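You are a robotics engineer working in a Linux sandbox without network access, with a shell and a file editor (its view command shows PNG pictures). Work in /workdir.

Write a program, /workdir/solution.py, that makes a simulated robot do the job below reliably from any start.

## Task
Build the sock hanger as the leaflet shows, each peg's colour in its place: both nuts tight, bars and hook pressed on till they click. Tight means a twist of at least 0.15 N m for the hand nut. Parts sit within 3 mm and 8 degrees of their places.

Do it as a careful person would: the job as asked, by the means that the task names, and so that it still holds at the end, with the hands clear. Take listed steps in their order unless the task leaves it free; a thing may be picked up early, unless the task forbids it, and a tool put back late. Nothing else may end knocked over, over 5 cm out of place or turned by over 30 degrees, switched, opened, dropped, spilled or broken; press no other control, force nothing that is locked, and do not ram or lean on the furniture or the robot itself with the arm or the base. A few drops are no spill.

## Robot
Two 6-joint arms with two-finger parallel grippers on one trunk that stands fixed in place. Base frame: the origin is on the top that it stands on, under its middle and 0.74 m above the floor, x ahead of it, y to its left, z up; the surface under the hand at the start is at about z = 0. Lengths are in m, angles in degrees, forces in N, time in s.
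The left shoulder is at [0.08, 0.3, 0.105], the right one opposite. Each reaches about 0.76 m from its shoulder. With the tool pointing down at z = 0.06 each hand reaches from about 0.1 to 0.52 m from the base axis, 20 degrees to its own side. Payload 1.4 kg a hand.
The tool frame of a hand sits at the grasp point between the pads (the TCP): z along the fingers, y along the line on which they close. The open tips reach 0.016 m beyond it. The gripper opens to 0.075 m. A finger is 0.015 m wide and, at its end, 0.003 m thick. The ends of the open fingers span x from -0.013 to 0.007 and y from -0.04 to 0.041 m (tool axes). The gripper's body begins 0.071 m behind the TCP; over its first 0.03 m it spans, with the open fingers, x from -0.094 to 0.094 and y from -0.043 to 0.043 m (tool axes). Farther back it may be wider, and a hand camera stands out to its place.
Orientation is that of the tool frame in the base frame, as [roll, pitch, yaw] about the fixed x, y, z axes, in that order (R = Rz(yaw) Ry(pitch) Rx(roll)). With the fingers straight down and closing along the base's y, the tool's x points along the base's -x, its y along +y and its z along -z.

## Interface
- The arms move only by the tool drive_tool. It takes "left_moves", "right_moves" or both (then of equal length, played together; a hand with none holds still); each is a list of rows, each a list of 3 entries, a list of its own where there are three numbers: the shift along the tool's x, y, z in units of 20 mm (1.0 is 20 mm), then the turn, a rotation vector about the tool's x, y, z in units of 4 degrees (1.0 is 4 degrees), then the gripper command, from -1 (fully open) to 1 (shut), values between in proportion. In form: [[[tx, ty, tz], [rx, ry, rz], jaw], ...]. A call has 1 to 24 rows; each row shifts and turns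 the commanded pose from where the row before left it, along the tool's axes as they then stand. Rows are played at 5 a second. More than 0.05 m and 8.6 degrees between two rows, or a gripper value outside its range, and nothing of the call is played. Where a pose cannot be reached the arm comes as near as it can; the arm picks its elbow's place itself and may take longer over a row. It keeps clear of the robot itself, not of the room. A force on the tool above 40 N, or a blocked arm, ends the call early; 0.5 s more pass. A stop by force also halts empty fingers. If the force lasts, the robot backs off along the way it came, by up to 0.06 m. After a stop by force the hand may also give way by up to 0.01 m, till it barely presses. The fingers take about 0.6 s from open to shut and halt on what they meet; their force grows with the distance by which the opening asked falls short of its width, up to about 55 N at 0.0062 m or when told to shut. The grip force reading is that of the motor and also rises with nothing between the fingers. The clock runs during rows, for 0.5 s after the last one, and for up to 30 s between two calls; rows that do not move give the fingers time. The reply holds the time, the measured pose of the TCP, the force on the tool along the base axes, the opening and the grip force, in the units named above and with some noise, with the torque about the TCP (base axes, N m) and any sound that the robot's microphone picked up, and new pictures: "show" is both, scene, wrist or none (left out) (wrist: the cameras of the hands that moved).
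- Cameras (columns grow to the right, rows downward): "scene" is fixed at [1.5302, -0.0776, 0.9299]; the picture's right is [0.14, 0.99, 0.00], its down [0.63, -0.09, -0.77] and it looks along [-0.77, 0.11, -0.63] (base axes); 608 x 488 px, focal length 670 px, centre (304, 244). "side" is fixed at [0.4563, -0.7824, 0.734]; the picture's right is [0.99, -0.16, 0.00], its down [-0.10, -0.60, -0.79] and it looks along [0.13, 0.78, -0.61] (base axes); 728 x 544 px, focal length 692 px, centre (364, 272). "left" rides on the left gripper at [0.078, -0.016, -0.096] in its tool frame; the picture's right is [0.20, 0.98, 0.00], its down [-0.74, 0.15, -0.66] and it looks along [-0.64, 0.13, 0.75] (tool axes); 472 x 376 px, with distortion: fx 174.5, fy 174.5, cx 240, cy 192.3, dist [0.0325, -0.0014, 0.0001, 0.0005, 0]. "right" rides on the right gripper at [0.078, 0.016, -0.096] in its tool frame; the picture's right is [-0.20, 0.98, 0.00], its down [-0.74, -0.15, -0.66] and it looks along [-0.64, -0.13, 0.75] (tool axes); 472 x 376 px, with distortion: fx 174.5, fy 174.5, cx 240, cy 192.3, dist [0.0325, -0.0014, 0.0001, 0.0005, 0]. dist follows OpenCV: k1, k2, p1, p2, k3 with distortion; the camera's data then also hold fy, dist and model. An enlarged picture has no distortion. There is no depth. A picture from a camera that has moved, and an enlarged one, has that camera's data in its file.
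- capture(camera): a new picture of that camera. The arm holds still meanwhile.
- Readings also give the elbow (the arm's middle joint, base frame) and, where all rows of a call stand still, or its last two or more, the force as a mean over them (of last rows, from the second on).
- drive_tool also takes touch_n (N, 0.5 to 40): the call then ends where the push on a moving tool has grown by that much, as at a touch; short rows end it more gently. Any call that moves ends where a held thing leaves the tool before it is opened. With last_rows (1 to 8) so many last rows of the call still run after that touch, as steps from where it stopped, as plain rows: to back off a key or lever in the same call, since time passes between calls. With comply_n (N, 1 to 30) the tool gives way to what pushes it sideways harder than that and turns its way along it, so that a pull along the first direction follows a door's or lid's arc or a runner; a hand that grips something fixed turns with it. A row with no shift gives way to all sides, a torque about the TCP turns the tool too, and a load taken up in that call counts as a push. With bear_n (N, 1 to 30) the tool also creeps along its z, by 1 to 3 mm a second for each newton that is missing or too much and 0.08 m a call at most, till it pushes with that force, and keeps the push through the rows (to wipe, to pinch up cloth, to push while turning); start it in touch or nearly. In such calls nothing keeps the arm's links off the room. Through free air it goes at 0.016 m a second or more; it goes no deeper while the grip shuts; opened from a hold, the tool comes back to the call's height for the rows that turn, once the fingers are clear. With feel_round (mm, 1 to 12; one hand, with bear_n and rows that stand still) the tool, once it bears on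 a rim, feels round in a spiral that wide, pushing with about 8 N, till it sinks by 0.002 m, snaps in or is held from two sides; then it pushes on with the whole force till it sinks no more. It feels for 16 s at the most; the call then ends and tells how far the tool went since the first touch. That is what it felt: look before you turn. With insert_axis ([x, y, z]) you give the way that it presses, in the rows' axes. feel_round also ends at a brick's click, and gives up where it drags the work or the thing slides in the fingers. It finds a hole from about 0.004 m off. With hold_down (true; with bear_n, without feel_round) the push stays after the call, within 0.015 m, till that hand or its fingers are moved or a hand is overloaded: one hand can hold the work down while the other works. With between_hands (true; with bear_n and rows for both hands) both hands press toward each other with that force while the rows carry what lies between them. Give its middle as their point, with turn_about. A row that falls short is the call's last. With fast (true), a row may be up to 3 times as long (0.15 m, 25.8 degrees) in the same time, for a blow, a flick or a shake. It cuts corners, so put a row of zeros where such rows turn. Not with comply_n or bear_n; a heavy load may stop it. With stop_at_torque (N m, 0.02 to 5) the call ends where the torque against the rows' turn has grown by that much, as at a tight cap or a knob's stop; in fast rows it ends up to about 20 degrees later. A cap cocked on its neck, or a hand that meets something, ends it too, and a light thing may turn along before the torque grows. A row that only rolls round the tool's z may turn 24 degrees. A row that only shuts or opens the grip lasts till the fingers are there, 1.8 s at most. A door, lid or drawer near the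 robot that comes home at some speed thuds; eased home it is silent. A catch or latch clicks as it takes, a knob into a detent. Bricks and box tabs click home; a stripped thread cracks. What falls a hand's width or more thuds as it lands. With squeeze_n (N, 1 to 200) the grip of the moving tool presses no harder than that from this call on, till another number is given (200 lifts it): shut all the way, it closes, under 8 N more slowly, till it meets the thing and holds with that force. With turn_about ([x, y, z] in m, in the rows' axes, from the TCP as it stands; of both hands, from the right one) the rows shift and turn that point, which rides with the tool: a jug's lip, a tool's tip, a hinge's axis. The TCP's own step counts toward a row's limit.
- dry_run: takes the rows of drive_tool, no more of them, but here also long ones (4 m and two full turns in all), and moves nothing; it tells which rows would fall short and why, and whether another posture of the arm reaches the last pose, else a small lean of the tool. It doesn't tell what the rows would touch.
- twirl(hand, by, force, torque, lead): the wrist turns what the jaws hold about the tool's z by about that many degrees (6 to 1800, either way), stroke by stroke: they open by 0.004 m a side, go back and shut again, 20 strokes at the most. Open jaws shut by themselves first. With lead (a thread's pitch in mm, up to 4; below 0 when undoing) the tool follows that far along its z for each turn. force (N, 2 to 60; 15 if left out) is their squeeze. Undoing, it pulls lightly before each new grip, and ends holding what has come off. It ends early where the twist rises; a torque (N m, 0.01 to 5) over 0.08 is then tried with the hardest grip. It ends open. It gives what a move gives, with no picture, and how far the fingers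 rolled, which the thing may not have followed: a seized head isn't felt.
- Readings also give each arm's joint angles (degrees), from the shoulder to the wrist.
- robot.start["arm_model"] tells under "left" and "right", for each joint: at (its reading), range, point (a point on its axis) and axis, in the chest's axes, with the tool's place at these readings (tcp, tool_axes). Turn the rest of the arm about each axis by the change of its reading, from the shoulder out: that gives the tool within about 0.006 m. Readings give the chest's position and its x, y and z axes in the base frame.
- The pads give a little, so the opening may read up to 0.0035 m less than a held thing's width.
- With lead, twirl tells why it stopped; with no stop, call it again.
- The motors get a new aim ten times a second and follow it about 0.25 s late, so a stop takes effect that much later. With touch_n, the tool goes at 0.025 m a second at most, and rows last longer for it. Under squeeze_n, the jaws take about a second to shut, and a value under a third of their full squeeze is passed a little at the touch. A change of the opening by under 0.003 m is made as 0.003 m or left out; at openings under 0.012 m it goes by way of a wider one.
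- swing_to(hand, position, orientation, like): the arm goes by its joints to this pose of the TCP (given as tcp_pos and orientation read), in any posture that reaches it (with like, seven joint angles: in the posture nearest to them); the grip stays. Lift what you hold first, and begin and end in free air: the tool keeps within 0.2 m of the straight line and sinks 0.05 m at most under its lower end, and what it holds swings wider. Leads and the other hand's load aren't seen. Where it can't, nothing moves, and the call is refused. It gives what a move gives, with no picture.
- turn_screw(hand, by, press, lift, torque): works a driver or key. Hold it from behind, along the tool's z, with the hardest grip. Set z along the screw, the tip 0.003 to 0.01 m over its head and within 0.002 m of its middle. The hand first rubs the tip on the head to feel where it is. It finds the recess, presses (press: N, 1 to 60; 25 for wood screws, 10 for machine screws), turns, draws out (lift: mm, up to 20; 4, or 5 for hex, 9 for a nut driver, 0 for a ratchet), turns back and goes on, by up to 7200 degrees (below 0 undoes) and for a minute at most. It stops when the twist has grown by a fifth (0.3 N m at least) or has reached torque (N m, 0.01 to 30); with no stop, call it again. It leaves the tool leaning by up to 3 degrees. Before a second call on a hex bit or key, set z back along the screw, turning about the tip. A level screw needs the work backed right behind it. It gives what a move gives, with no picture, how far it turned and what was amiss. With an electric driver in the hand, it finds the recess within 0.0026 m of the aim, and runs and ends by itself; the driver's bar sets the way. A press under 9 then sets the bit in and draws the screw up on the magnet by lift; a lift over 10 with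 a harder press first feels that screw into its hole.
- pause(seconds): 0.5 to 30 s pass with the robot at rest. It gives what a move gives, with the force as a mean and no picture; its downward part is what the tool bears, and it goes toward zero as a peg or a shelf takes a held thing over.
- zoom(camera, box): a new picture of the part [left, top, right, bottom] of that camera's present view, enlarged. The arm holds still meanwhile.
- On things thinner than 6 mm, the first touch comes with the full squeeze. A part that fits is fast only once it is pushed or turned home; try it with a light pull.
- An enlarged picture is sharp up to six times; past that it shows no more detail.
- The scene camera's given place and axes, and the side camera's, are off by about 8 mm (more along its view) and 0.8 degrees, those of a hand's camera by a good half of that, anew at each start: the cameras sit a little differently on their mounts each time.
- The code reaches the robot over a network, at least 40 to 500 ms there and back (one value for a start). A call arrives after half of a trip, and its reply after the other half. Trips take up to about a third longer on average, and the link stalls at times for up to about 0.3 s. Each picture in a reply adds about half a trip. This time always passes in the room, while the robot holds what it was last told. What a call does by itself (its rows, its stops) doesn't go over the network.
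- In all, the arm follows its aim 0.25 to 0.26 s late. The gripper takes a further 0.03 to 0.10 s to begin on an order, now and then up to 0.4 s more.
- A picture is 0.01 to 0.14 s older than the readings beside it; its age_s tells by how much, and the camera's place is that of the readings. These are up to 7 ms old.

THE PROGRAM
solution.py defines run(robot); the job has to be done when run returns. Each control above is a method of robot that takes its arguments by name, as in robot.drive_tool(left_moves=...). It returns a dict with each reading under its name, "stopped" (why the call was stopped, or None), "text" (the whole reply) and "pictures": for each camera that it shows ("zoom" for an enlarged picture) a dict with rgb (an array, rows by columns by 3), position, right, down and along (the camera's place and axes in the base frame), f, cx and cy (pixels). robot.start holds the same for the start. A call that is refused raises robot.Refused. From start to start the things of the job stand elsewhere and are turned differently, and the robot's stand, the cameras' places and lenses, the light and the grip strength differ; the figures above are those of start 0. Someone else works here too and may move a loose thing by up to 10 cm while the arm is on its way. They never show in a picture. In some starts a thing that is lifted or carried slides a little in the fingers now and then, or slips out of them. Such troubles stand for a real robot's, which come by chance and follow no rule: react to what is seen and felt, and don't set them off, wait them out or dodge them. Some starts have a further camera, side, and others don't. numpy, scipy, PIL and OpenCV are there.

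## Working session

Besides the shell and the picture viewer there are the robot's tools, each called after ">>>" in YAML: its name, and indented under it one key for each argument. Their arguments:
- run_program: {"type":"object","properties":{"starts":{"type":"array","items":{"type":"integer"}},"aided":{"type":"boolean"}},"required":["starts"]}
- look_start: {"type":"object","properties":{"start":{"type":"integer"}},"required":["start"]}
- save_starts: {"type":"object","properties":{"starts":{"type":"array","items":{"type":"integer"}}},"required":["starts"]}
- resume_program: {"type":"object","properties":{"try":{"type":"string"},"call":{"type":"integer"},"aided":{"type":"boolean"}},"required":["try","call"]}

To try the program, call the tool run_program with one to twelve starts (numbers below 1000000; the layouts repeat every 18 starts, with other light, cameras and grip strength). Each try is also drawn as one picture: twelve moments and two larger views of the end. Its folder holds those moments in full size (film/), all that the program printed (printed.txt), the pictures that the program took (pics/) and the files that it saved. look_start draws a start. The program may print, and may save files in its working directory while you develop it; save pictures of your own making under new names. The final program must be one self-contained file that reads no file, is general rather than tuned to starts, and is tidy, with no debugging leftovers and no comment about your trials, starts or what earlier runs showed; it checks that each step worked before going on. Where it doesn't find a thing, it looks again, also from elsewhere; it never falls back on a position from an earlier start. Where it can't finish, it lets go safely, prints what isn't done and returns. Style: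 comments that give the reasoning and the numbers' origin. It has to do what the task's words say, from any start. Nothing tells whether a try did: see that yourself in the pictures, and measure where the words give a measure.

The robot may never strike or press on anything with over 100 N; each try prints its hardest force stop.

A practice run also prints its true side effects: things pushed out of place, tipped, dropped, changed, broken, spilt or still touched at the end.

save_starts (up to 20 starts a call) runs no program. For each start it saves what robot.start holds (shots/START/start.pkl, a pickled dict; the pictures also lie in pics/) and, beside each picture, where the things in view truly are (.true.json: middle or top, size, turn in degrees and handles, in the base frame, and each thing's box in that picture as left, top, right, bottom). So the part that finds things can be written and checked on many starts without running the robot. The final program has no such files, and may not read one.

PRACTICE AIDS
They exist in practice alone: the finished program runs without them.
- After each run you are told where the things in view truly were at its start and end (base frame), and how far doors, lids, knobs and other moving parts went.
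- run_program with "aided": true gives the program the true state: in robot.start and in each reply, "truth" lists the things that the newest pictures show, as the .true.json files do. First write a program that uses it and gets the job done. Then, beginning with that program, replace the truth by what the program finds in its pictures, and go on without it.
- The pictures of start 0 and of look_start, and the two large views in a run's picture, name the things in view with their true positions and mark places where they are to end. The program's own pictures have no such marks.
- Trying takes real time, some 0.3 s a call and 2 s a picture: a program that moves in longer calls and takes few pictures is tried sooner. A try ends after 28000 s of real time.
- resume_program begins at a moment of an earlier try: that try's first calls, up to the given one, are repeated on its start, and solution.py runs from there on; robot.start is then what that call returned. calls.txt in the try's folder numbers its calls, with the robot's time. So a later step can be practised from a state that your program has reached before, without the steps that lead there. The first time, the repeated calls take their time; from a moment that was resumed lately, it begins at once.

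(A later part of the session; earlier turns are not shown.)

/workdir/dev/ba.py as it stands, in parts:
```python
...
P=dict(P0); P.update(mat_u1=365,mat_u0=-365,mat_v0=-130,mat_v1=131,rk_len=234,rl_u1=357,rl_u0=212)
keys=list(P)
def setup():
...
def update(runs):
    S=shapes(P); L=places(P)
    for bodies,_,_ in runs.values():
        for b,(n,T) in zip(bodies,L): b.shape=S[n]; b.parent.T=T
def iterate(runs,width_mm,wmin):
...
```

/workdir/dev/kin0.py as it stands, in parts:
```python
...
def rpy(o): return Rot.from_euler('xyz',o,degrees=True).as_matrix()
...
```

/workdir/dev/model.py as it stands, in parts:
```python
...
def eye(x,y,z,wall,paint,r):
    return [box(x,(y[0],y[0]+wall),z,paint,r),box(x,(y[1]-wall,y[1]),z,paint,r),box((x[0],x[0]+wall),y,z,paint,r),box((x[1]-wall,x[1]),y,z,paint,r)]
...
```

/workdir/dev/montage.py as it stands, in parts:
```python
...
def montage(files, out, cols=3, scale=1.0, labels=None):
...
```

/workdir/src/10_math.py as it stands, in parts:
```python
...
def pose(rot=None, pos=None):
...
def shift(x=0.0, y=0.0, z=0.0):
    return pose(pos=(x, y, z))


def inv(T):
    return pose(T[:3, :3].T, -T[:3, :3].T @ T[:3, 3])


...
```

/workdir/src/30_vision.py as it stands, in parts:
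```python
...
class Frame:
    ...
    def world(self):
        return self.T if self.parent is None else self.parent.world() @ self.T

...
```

View /workdir/view/a.png

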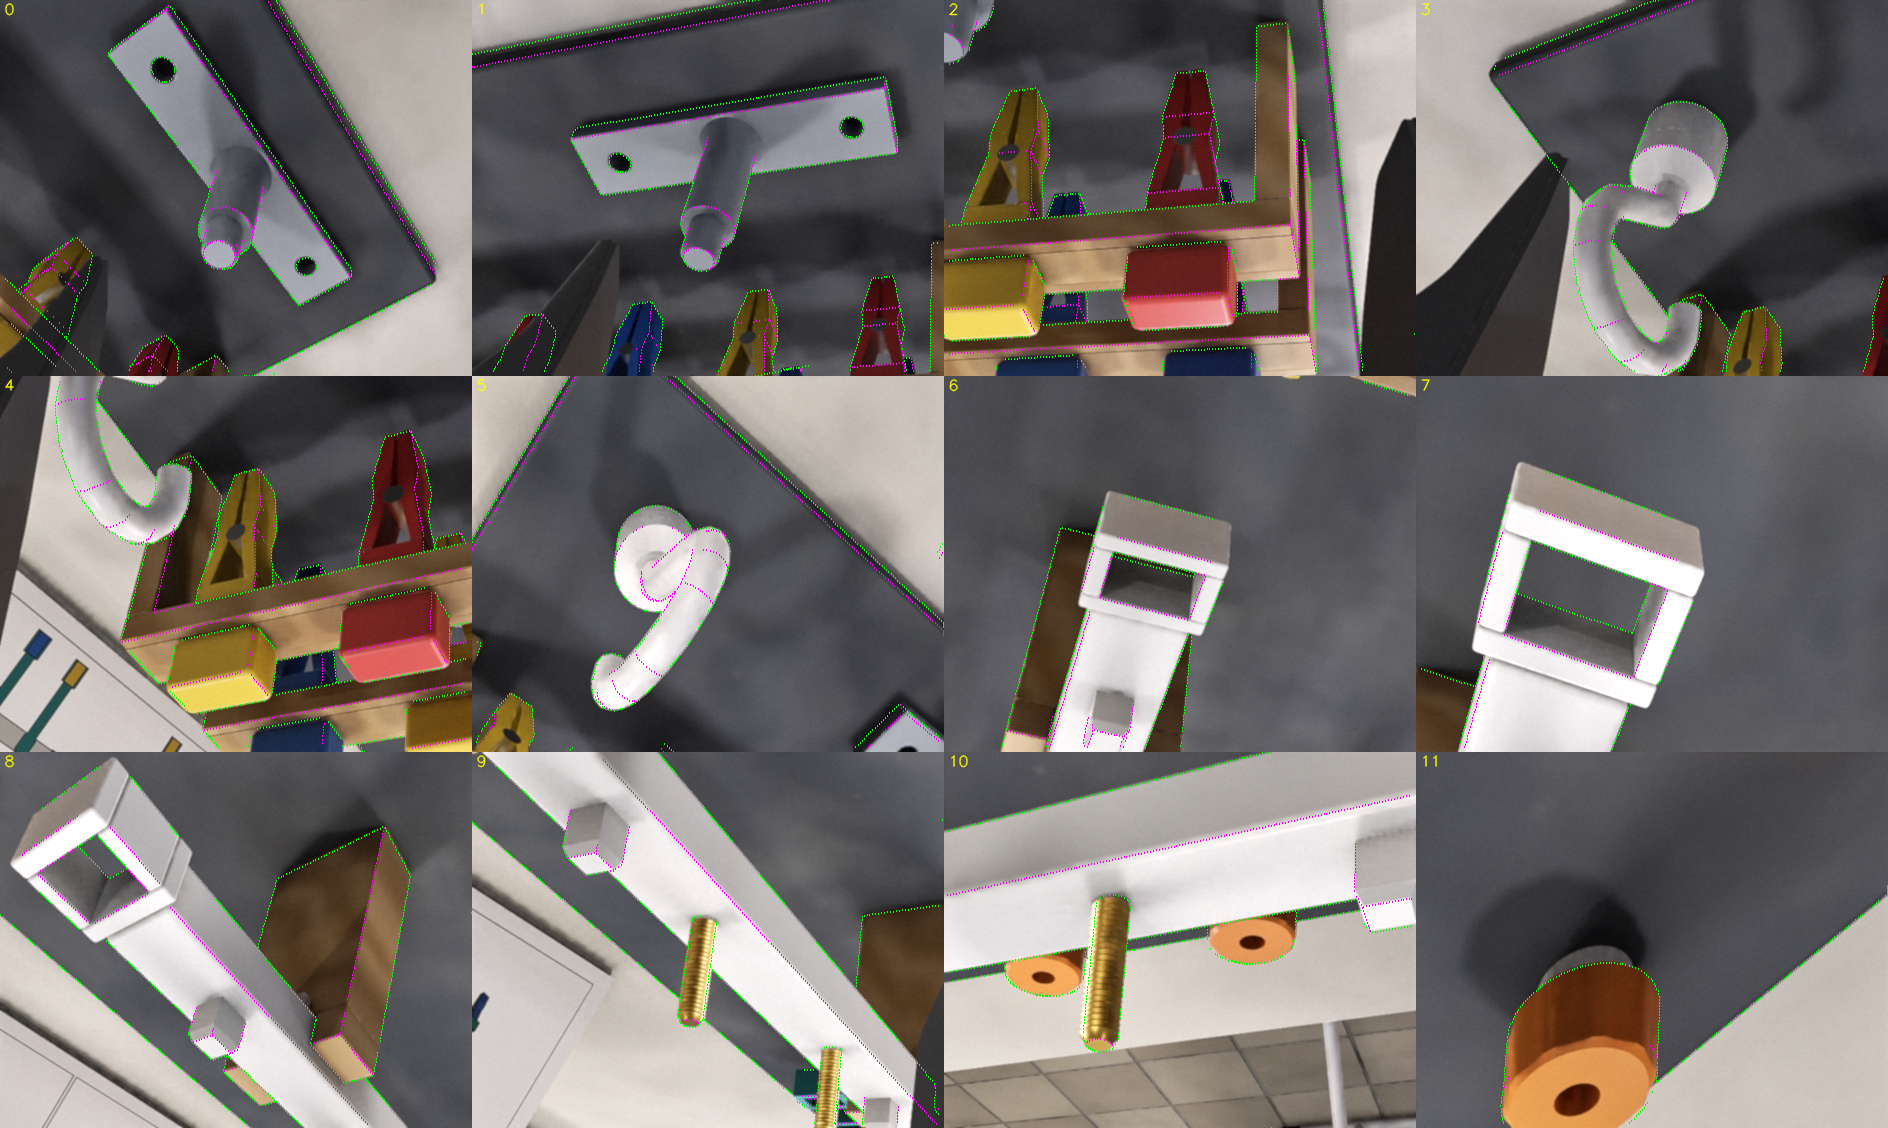

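```bash
cd /workdir
cat > dev/ba2.py << 'EOF'
import sys; sys.path.insert(0,'dev')
import ba; from ba import *
P.update(pickle.load(open('dev/ba.pkl','rb'))[0])
for k in ('cr_h','cr_top','rk_top','rl_top','sp_top'): P[k]+=1.25
FIX=dict(b_z=20,b_lo=0,b_hi=14,hub_lo=0,hub_hi=14,be_lo=0,be_hi=14,be_r=.7,hub_r=.7,se_r=.7,sp_h=14,se_h=14,se_top=0,rk_top=76,p_h=15,p_z3=58,mat_h=8,rl_top=20,wood_r=.5,po_r=.5,n_h2=22,n_h1=21,n_r2=10.2,n_hole=3,n_r=11,h_r2=5,h_h2=20.5,cr_h=74,po_h=59,st_r=2.9)
P.update(FIX,n_r0=6.8,n_h0=6,mat_r=2.5)
ba.keys[:]=[k for k in P if k not in FIX]; ba.PI=dict(P)
import model; pl=model.places
runs=setup()
for bodies,_,_ in runs.values():
    b=bodies[-1]; b.T=shift(.0008,-.005); b.T0=b.T.copy()
for w,m in [(1.2,1.5)]*3+[(.6,1.3)]*3+[(.3,1.1)]*4: sd=iterate(runs,w,m)
print(' '.join(f'{k}={P[k]:.2f}' for k,s in zip(ba.keys,sd)))
pickle.dump((P,{r:[(v.name,v.eye.world()) for v in x[2]] for r,x in runs.items()},{r:[b.world() for b in x[0]] for r,x in runs.items()}),open('dev/ba2.pkl','wb'))
EOF
python3 dev/ba2.py | tail -2; P=runs/005_start2/pics; python3 dev/montage.py view/a.png 4 0.66 $P/098_zoom.png $P/101_zoom.png $P/105_zoom.png $P/110_zoom.png $P/099_zoom.png $P/102_zoom.png $P/106_zoom.png $P/111_zoom.png; python3 - << 'EOF'
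import sys,cv2,pickle,numpy as np; sys.path.insert(0,'dev')
from montage import montage
from kin0 import *
ims=[cv2.imread(f'shots/{i}/pics/000_left.png')[140:376,60:400] for i in range(6)]+[cv2.imread(f'shots/{i}/pics/000_right.png')[140:376,70:410] for i in range(6)]
montage([(255*(i/255.)**.6).astype(np.uint8) for i in ims],'view/b.png',6,0.95)
for i in range(4):
    s=pickle.load(open(f'shots/{i}/start.pkl','rb')); p=s['pictures']['left']
    T=inv(pose(rpy(s['left_orientation']),s['left_tcp_pos']))@pose(np.array([p['right'],p['down'],p['along']]).T,p['position']); print(T[:3].T.ravel(),p['f'],p['cx'],p['cy'])
EOF
```

```text
iter 0.3 48110 0.581 0.14
mat_u0=-370.92 mat_u1=368.66 mat_v0=-127.46 mat_v1=127.48 mat_r=3.49 cr_u=107.53 cr_t=16.28 cr_w=40.23 cr_top=83.93 cr_gap=20.71 rk_u1=-228.02 rk_u2=-271.96 rk_w=20.30 rk_len=236.13 rk_t=8.03 rk_leg=8.31 rk_legw=19.82 rl_v=44.91 rl_w=10.64 rl_u0=211.68 rl_u1=358.01 sp_top=87.97 sp_w=20.60 sp_r=1.88 se_u=170.15 se_l=19.39 se_w=25.45 se_wall=3.90 t_u1=80.08 t_u2=135.06 t_w=8.04 t_h=8.00 t_h2=9.98 t_w2=6.31 st_u=37.93 st_h=22.22 st_h2=23.86 st_r2=2.00 b_w=12.87 b_r=1.62 hub_w=16.96 hub_l=16.31 be_v=81.77 be_w=19.94 be_l=25.87 be_wall=4.33 p_l=23.57 p_w=13.73 p_r=1.79 p_t=10.32 p_w0=17.32 p_z0=16.74 p_w1=11.41 p_z1=34.78 p_w2=13.15 p_z2=42.18 p_w3=7.65 n_r0=7.14 n_h0=7.41 po_l=100.06 po_w=22.26 po_t=6.94 po_cr=7.52 po_ch=45.96 po_sr=4.98 po_sh=57.46 po_sr2=4.12 po_hole=3.39 h_r=11.06 h_h=20.55 h_t=3.97 h_z0=33.18 h_R=19.20 h_zc=58.40 h_a0=239.49 h_a1=-21.07 h_xc=-0.06
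[ 0.2018  0.9795 -0.0015 -0.7383  0.1512 -0.6572 -0.6435  0.1337  0.7537  0.0784 -0.0165 -0.0964] 174.5 240.0 192.3
[ 0.2033  0.9792 -0.0013 -0.7384  0.1525 -0.6568 -0.6429  0.1345  0.7541  0.0776 -0.0158 -0.0964] 174.5 240.0 192.3
[ 0.2031  0.9792  0.0001 -0.7377  0.1531 -0.6576 -0.6439  0.1336  0.7534  0.0788 -0.0166 -0.0963] 174.5 240.0 192.3
[ 0.2048  0.9787 -0.0005 -0.738   0.1541 -0.6569 -0.6429  0.135   0.7539  0.0788 -0.0162 -0.0965] 174.5 240.0 192.3
```

View /workdir/view/a.png

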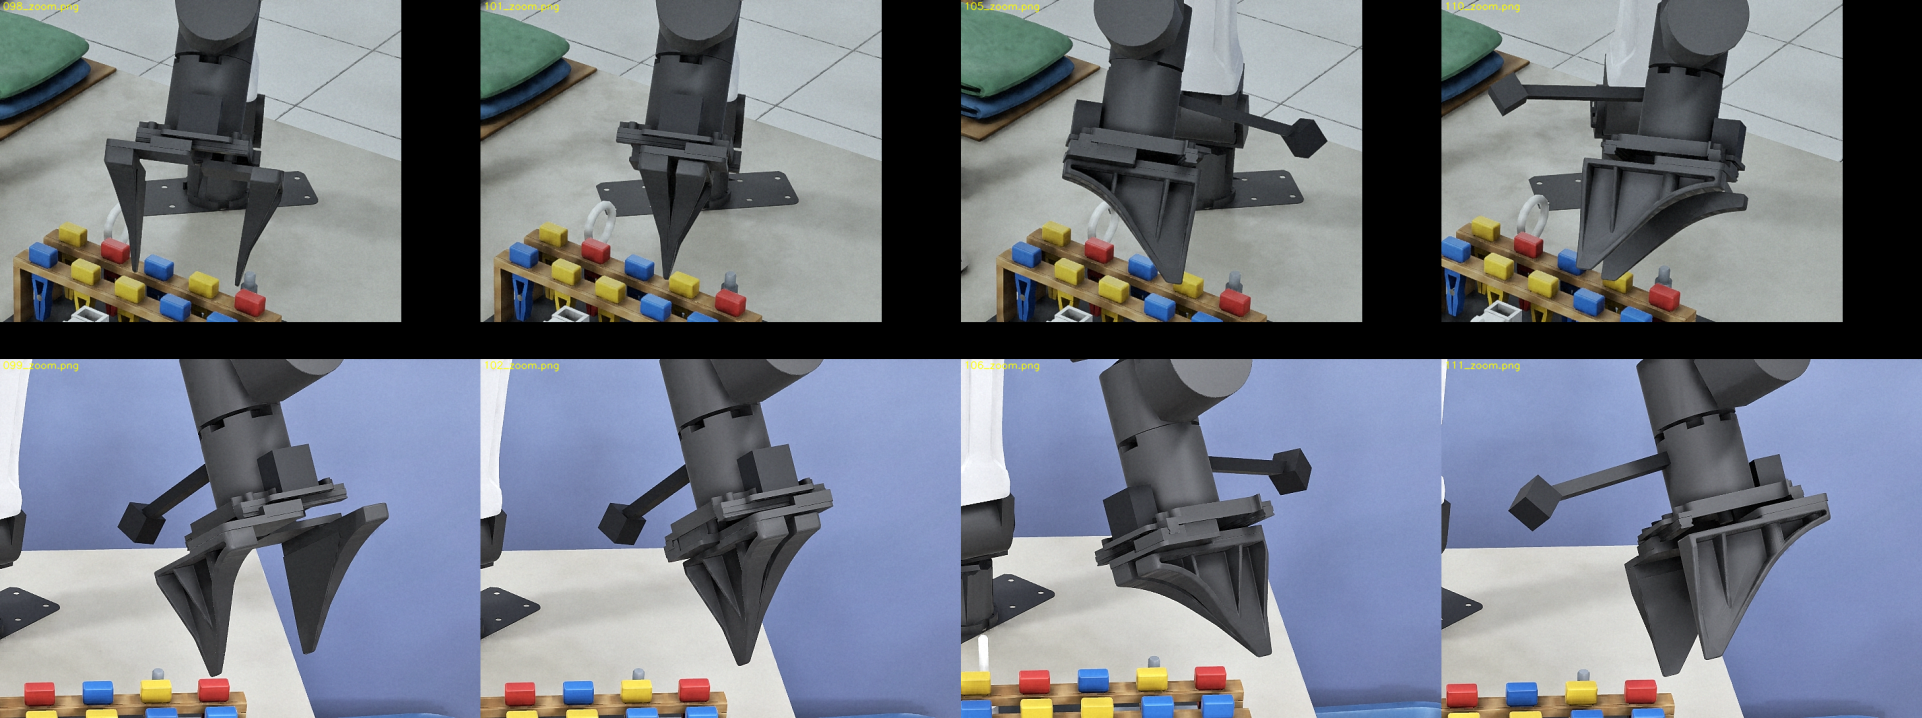

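View /workdir/view/b.png

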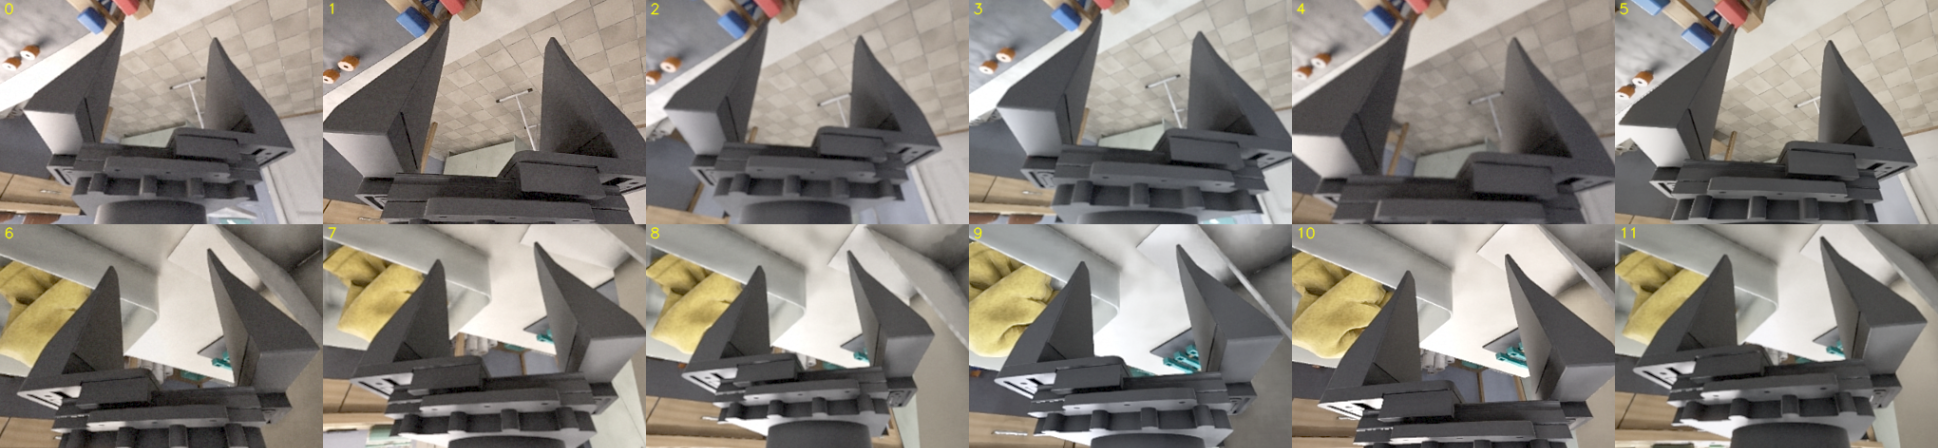

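```bash
cd /workdir && ls -la . src dev runs view | head -150
```

```text
.:
total 48
drwxr-xr-x  9 agent agent 4096 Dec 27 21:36 .
drwxr-xr-x 22 root  root  4096 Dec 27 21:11 ..
drwxr-xr-x  2 agent agent 4096 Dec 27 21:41 dev
drwxr-xr-x  2 agent agent 4096 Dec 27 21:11 pics
drwxr-xr-x  8 agent agent 4096 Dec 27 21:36 runs
drwxr-xr-x 28 agent agent 4096 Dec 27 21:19 shots
-rw-r--r--  1 agent agent 4933 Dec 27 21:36 solution.py
drwxr-xr-x  2 agent agent 4096 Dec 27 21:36 src
drwxr-xr-x  3 agent agent 4096 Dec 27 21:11 start0
drwxr-xr-x  2 agent agent 4096 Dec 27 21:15 view

dev:
total 144
drwxr-xr-x 2 agent agent  4096 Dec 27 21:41 .
drwxr-xr-x 9 agent agent  4096 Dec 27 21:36 ..
-rw-r--r-- 1 agent agent 37245 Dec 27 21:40 ba.pkl
-rw-r--r-- 1 agent agent  5255 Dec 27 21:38 ba.py
-rw-r--r-- 1 agent agent   689 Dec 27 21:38 ba0.py
-rw-r--r-- 1 agent agent 37091 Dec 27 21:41 ba2.pkl
-rw-r--r-- 1 agent agent   973 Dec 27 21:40 ba2.py
-rw-r--r-- 1 agent agent  1247 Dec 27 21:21 e2.py
-rw-r--r-- 1 agent agent  2349 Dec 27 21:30 e3.py
-rw-r--r-- 1 agent agent   407 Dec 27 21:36 e4.py
-rw-r--r-- 1 agent agent  2506 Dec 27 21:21 explib.py
-rw-r--r-- 1 agent agent   787 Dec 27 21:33 jlog.py
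-rw-r--r-- 1 agent agent  2020 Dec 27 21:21 kin0.py
-rw-r--r-- 1 agent agent  5617 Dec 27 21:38 model.py
-rw-r--r-- 1 agent agent   860 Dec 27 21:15 montage.py
-rw-r--r-- 1 agent agent   489 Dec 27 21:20 tri.py

runs:
total 32
drwxr-xr-x 8 agent agent 4096 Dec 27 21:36 .
drwxr-xr-x 9 agent agent 4096 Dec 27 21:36 ..
drwxr-xr-x 4 agent agent 4096 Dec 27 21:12 001_start0
drwxr-xr-x 4 agent agent 4096 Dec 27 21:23 004_start2
drwxr-xr-x 4 agent agent 4096 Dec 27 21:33 005_start2
drwxr-xr-x 4 agent agent 4096 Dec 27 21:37 006_start14
drwxr-xr-x 4 agent agent 4096 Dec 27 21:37 006_start2
drwxr-xr-x 4 agent agent 4096 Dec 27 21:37 006_start5

src:
total 36
drwxr-xr-x 2 agent agent  4096 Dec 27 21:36 .
drwxr-xr-x 9 agent agent  4096 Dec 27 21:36 ..
-rw-r--r-- 1 agent agent  1838 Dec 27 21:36 10_math.py
-rw-r--r-- 1 agent agent  5691 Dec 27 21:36 20_shape.py
-rw-r--r-- 1 agent agent 14029 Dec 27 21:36 30_vision.py

view:
total 3048
drwxr-xr-x 2 agent agent    4096 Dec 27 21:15 .
drwxr-xr-x 9 agent agent    4096 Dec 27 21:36 ..
-rw-r--r-- 1 agent agent 1803423 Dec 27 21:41 a.png
-rw-r--r-- 1 agent agent 1303174 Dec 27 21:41 b.png
```

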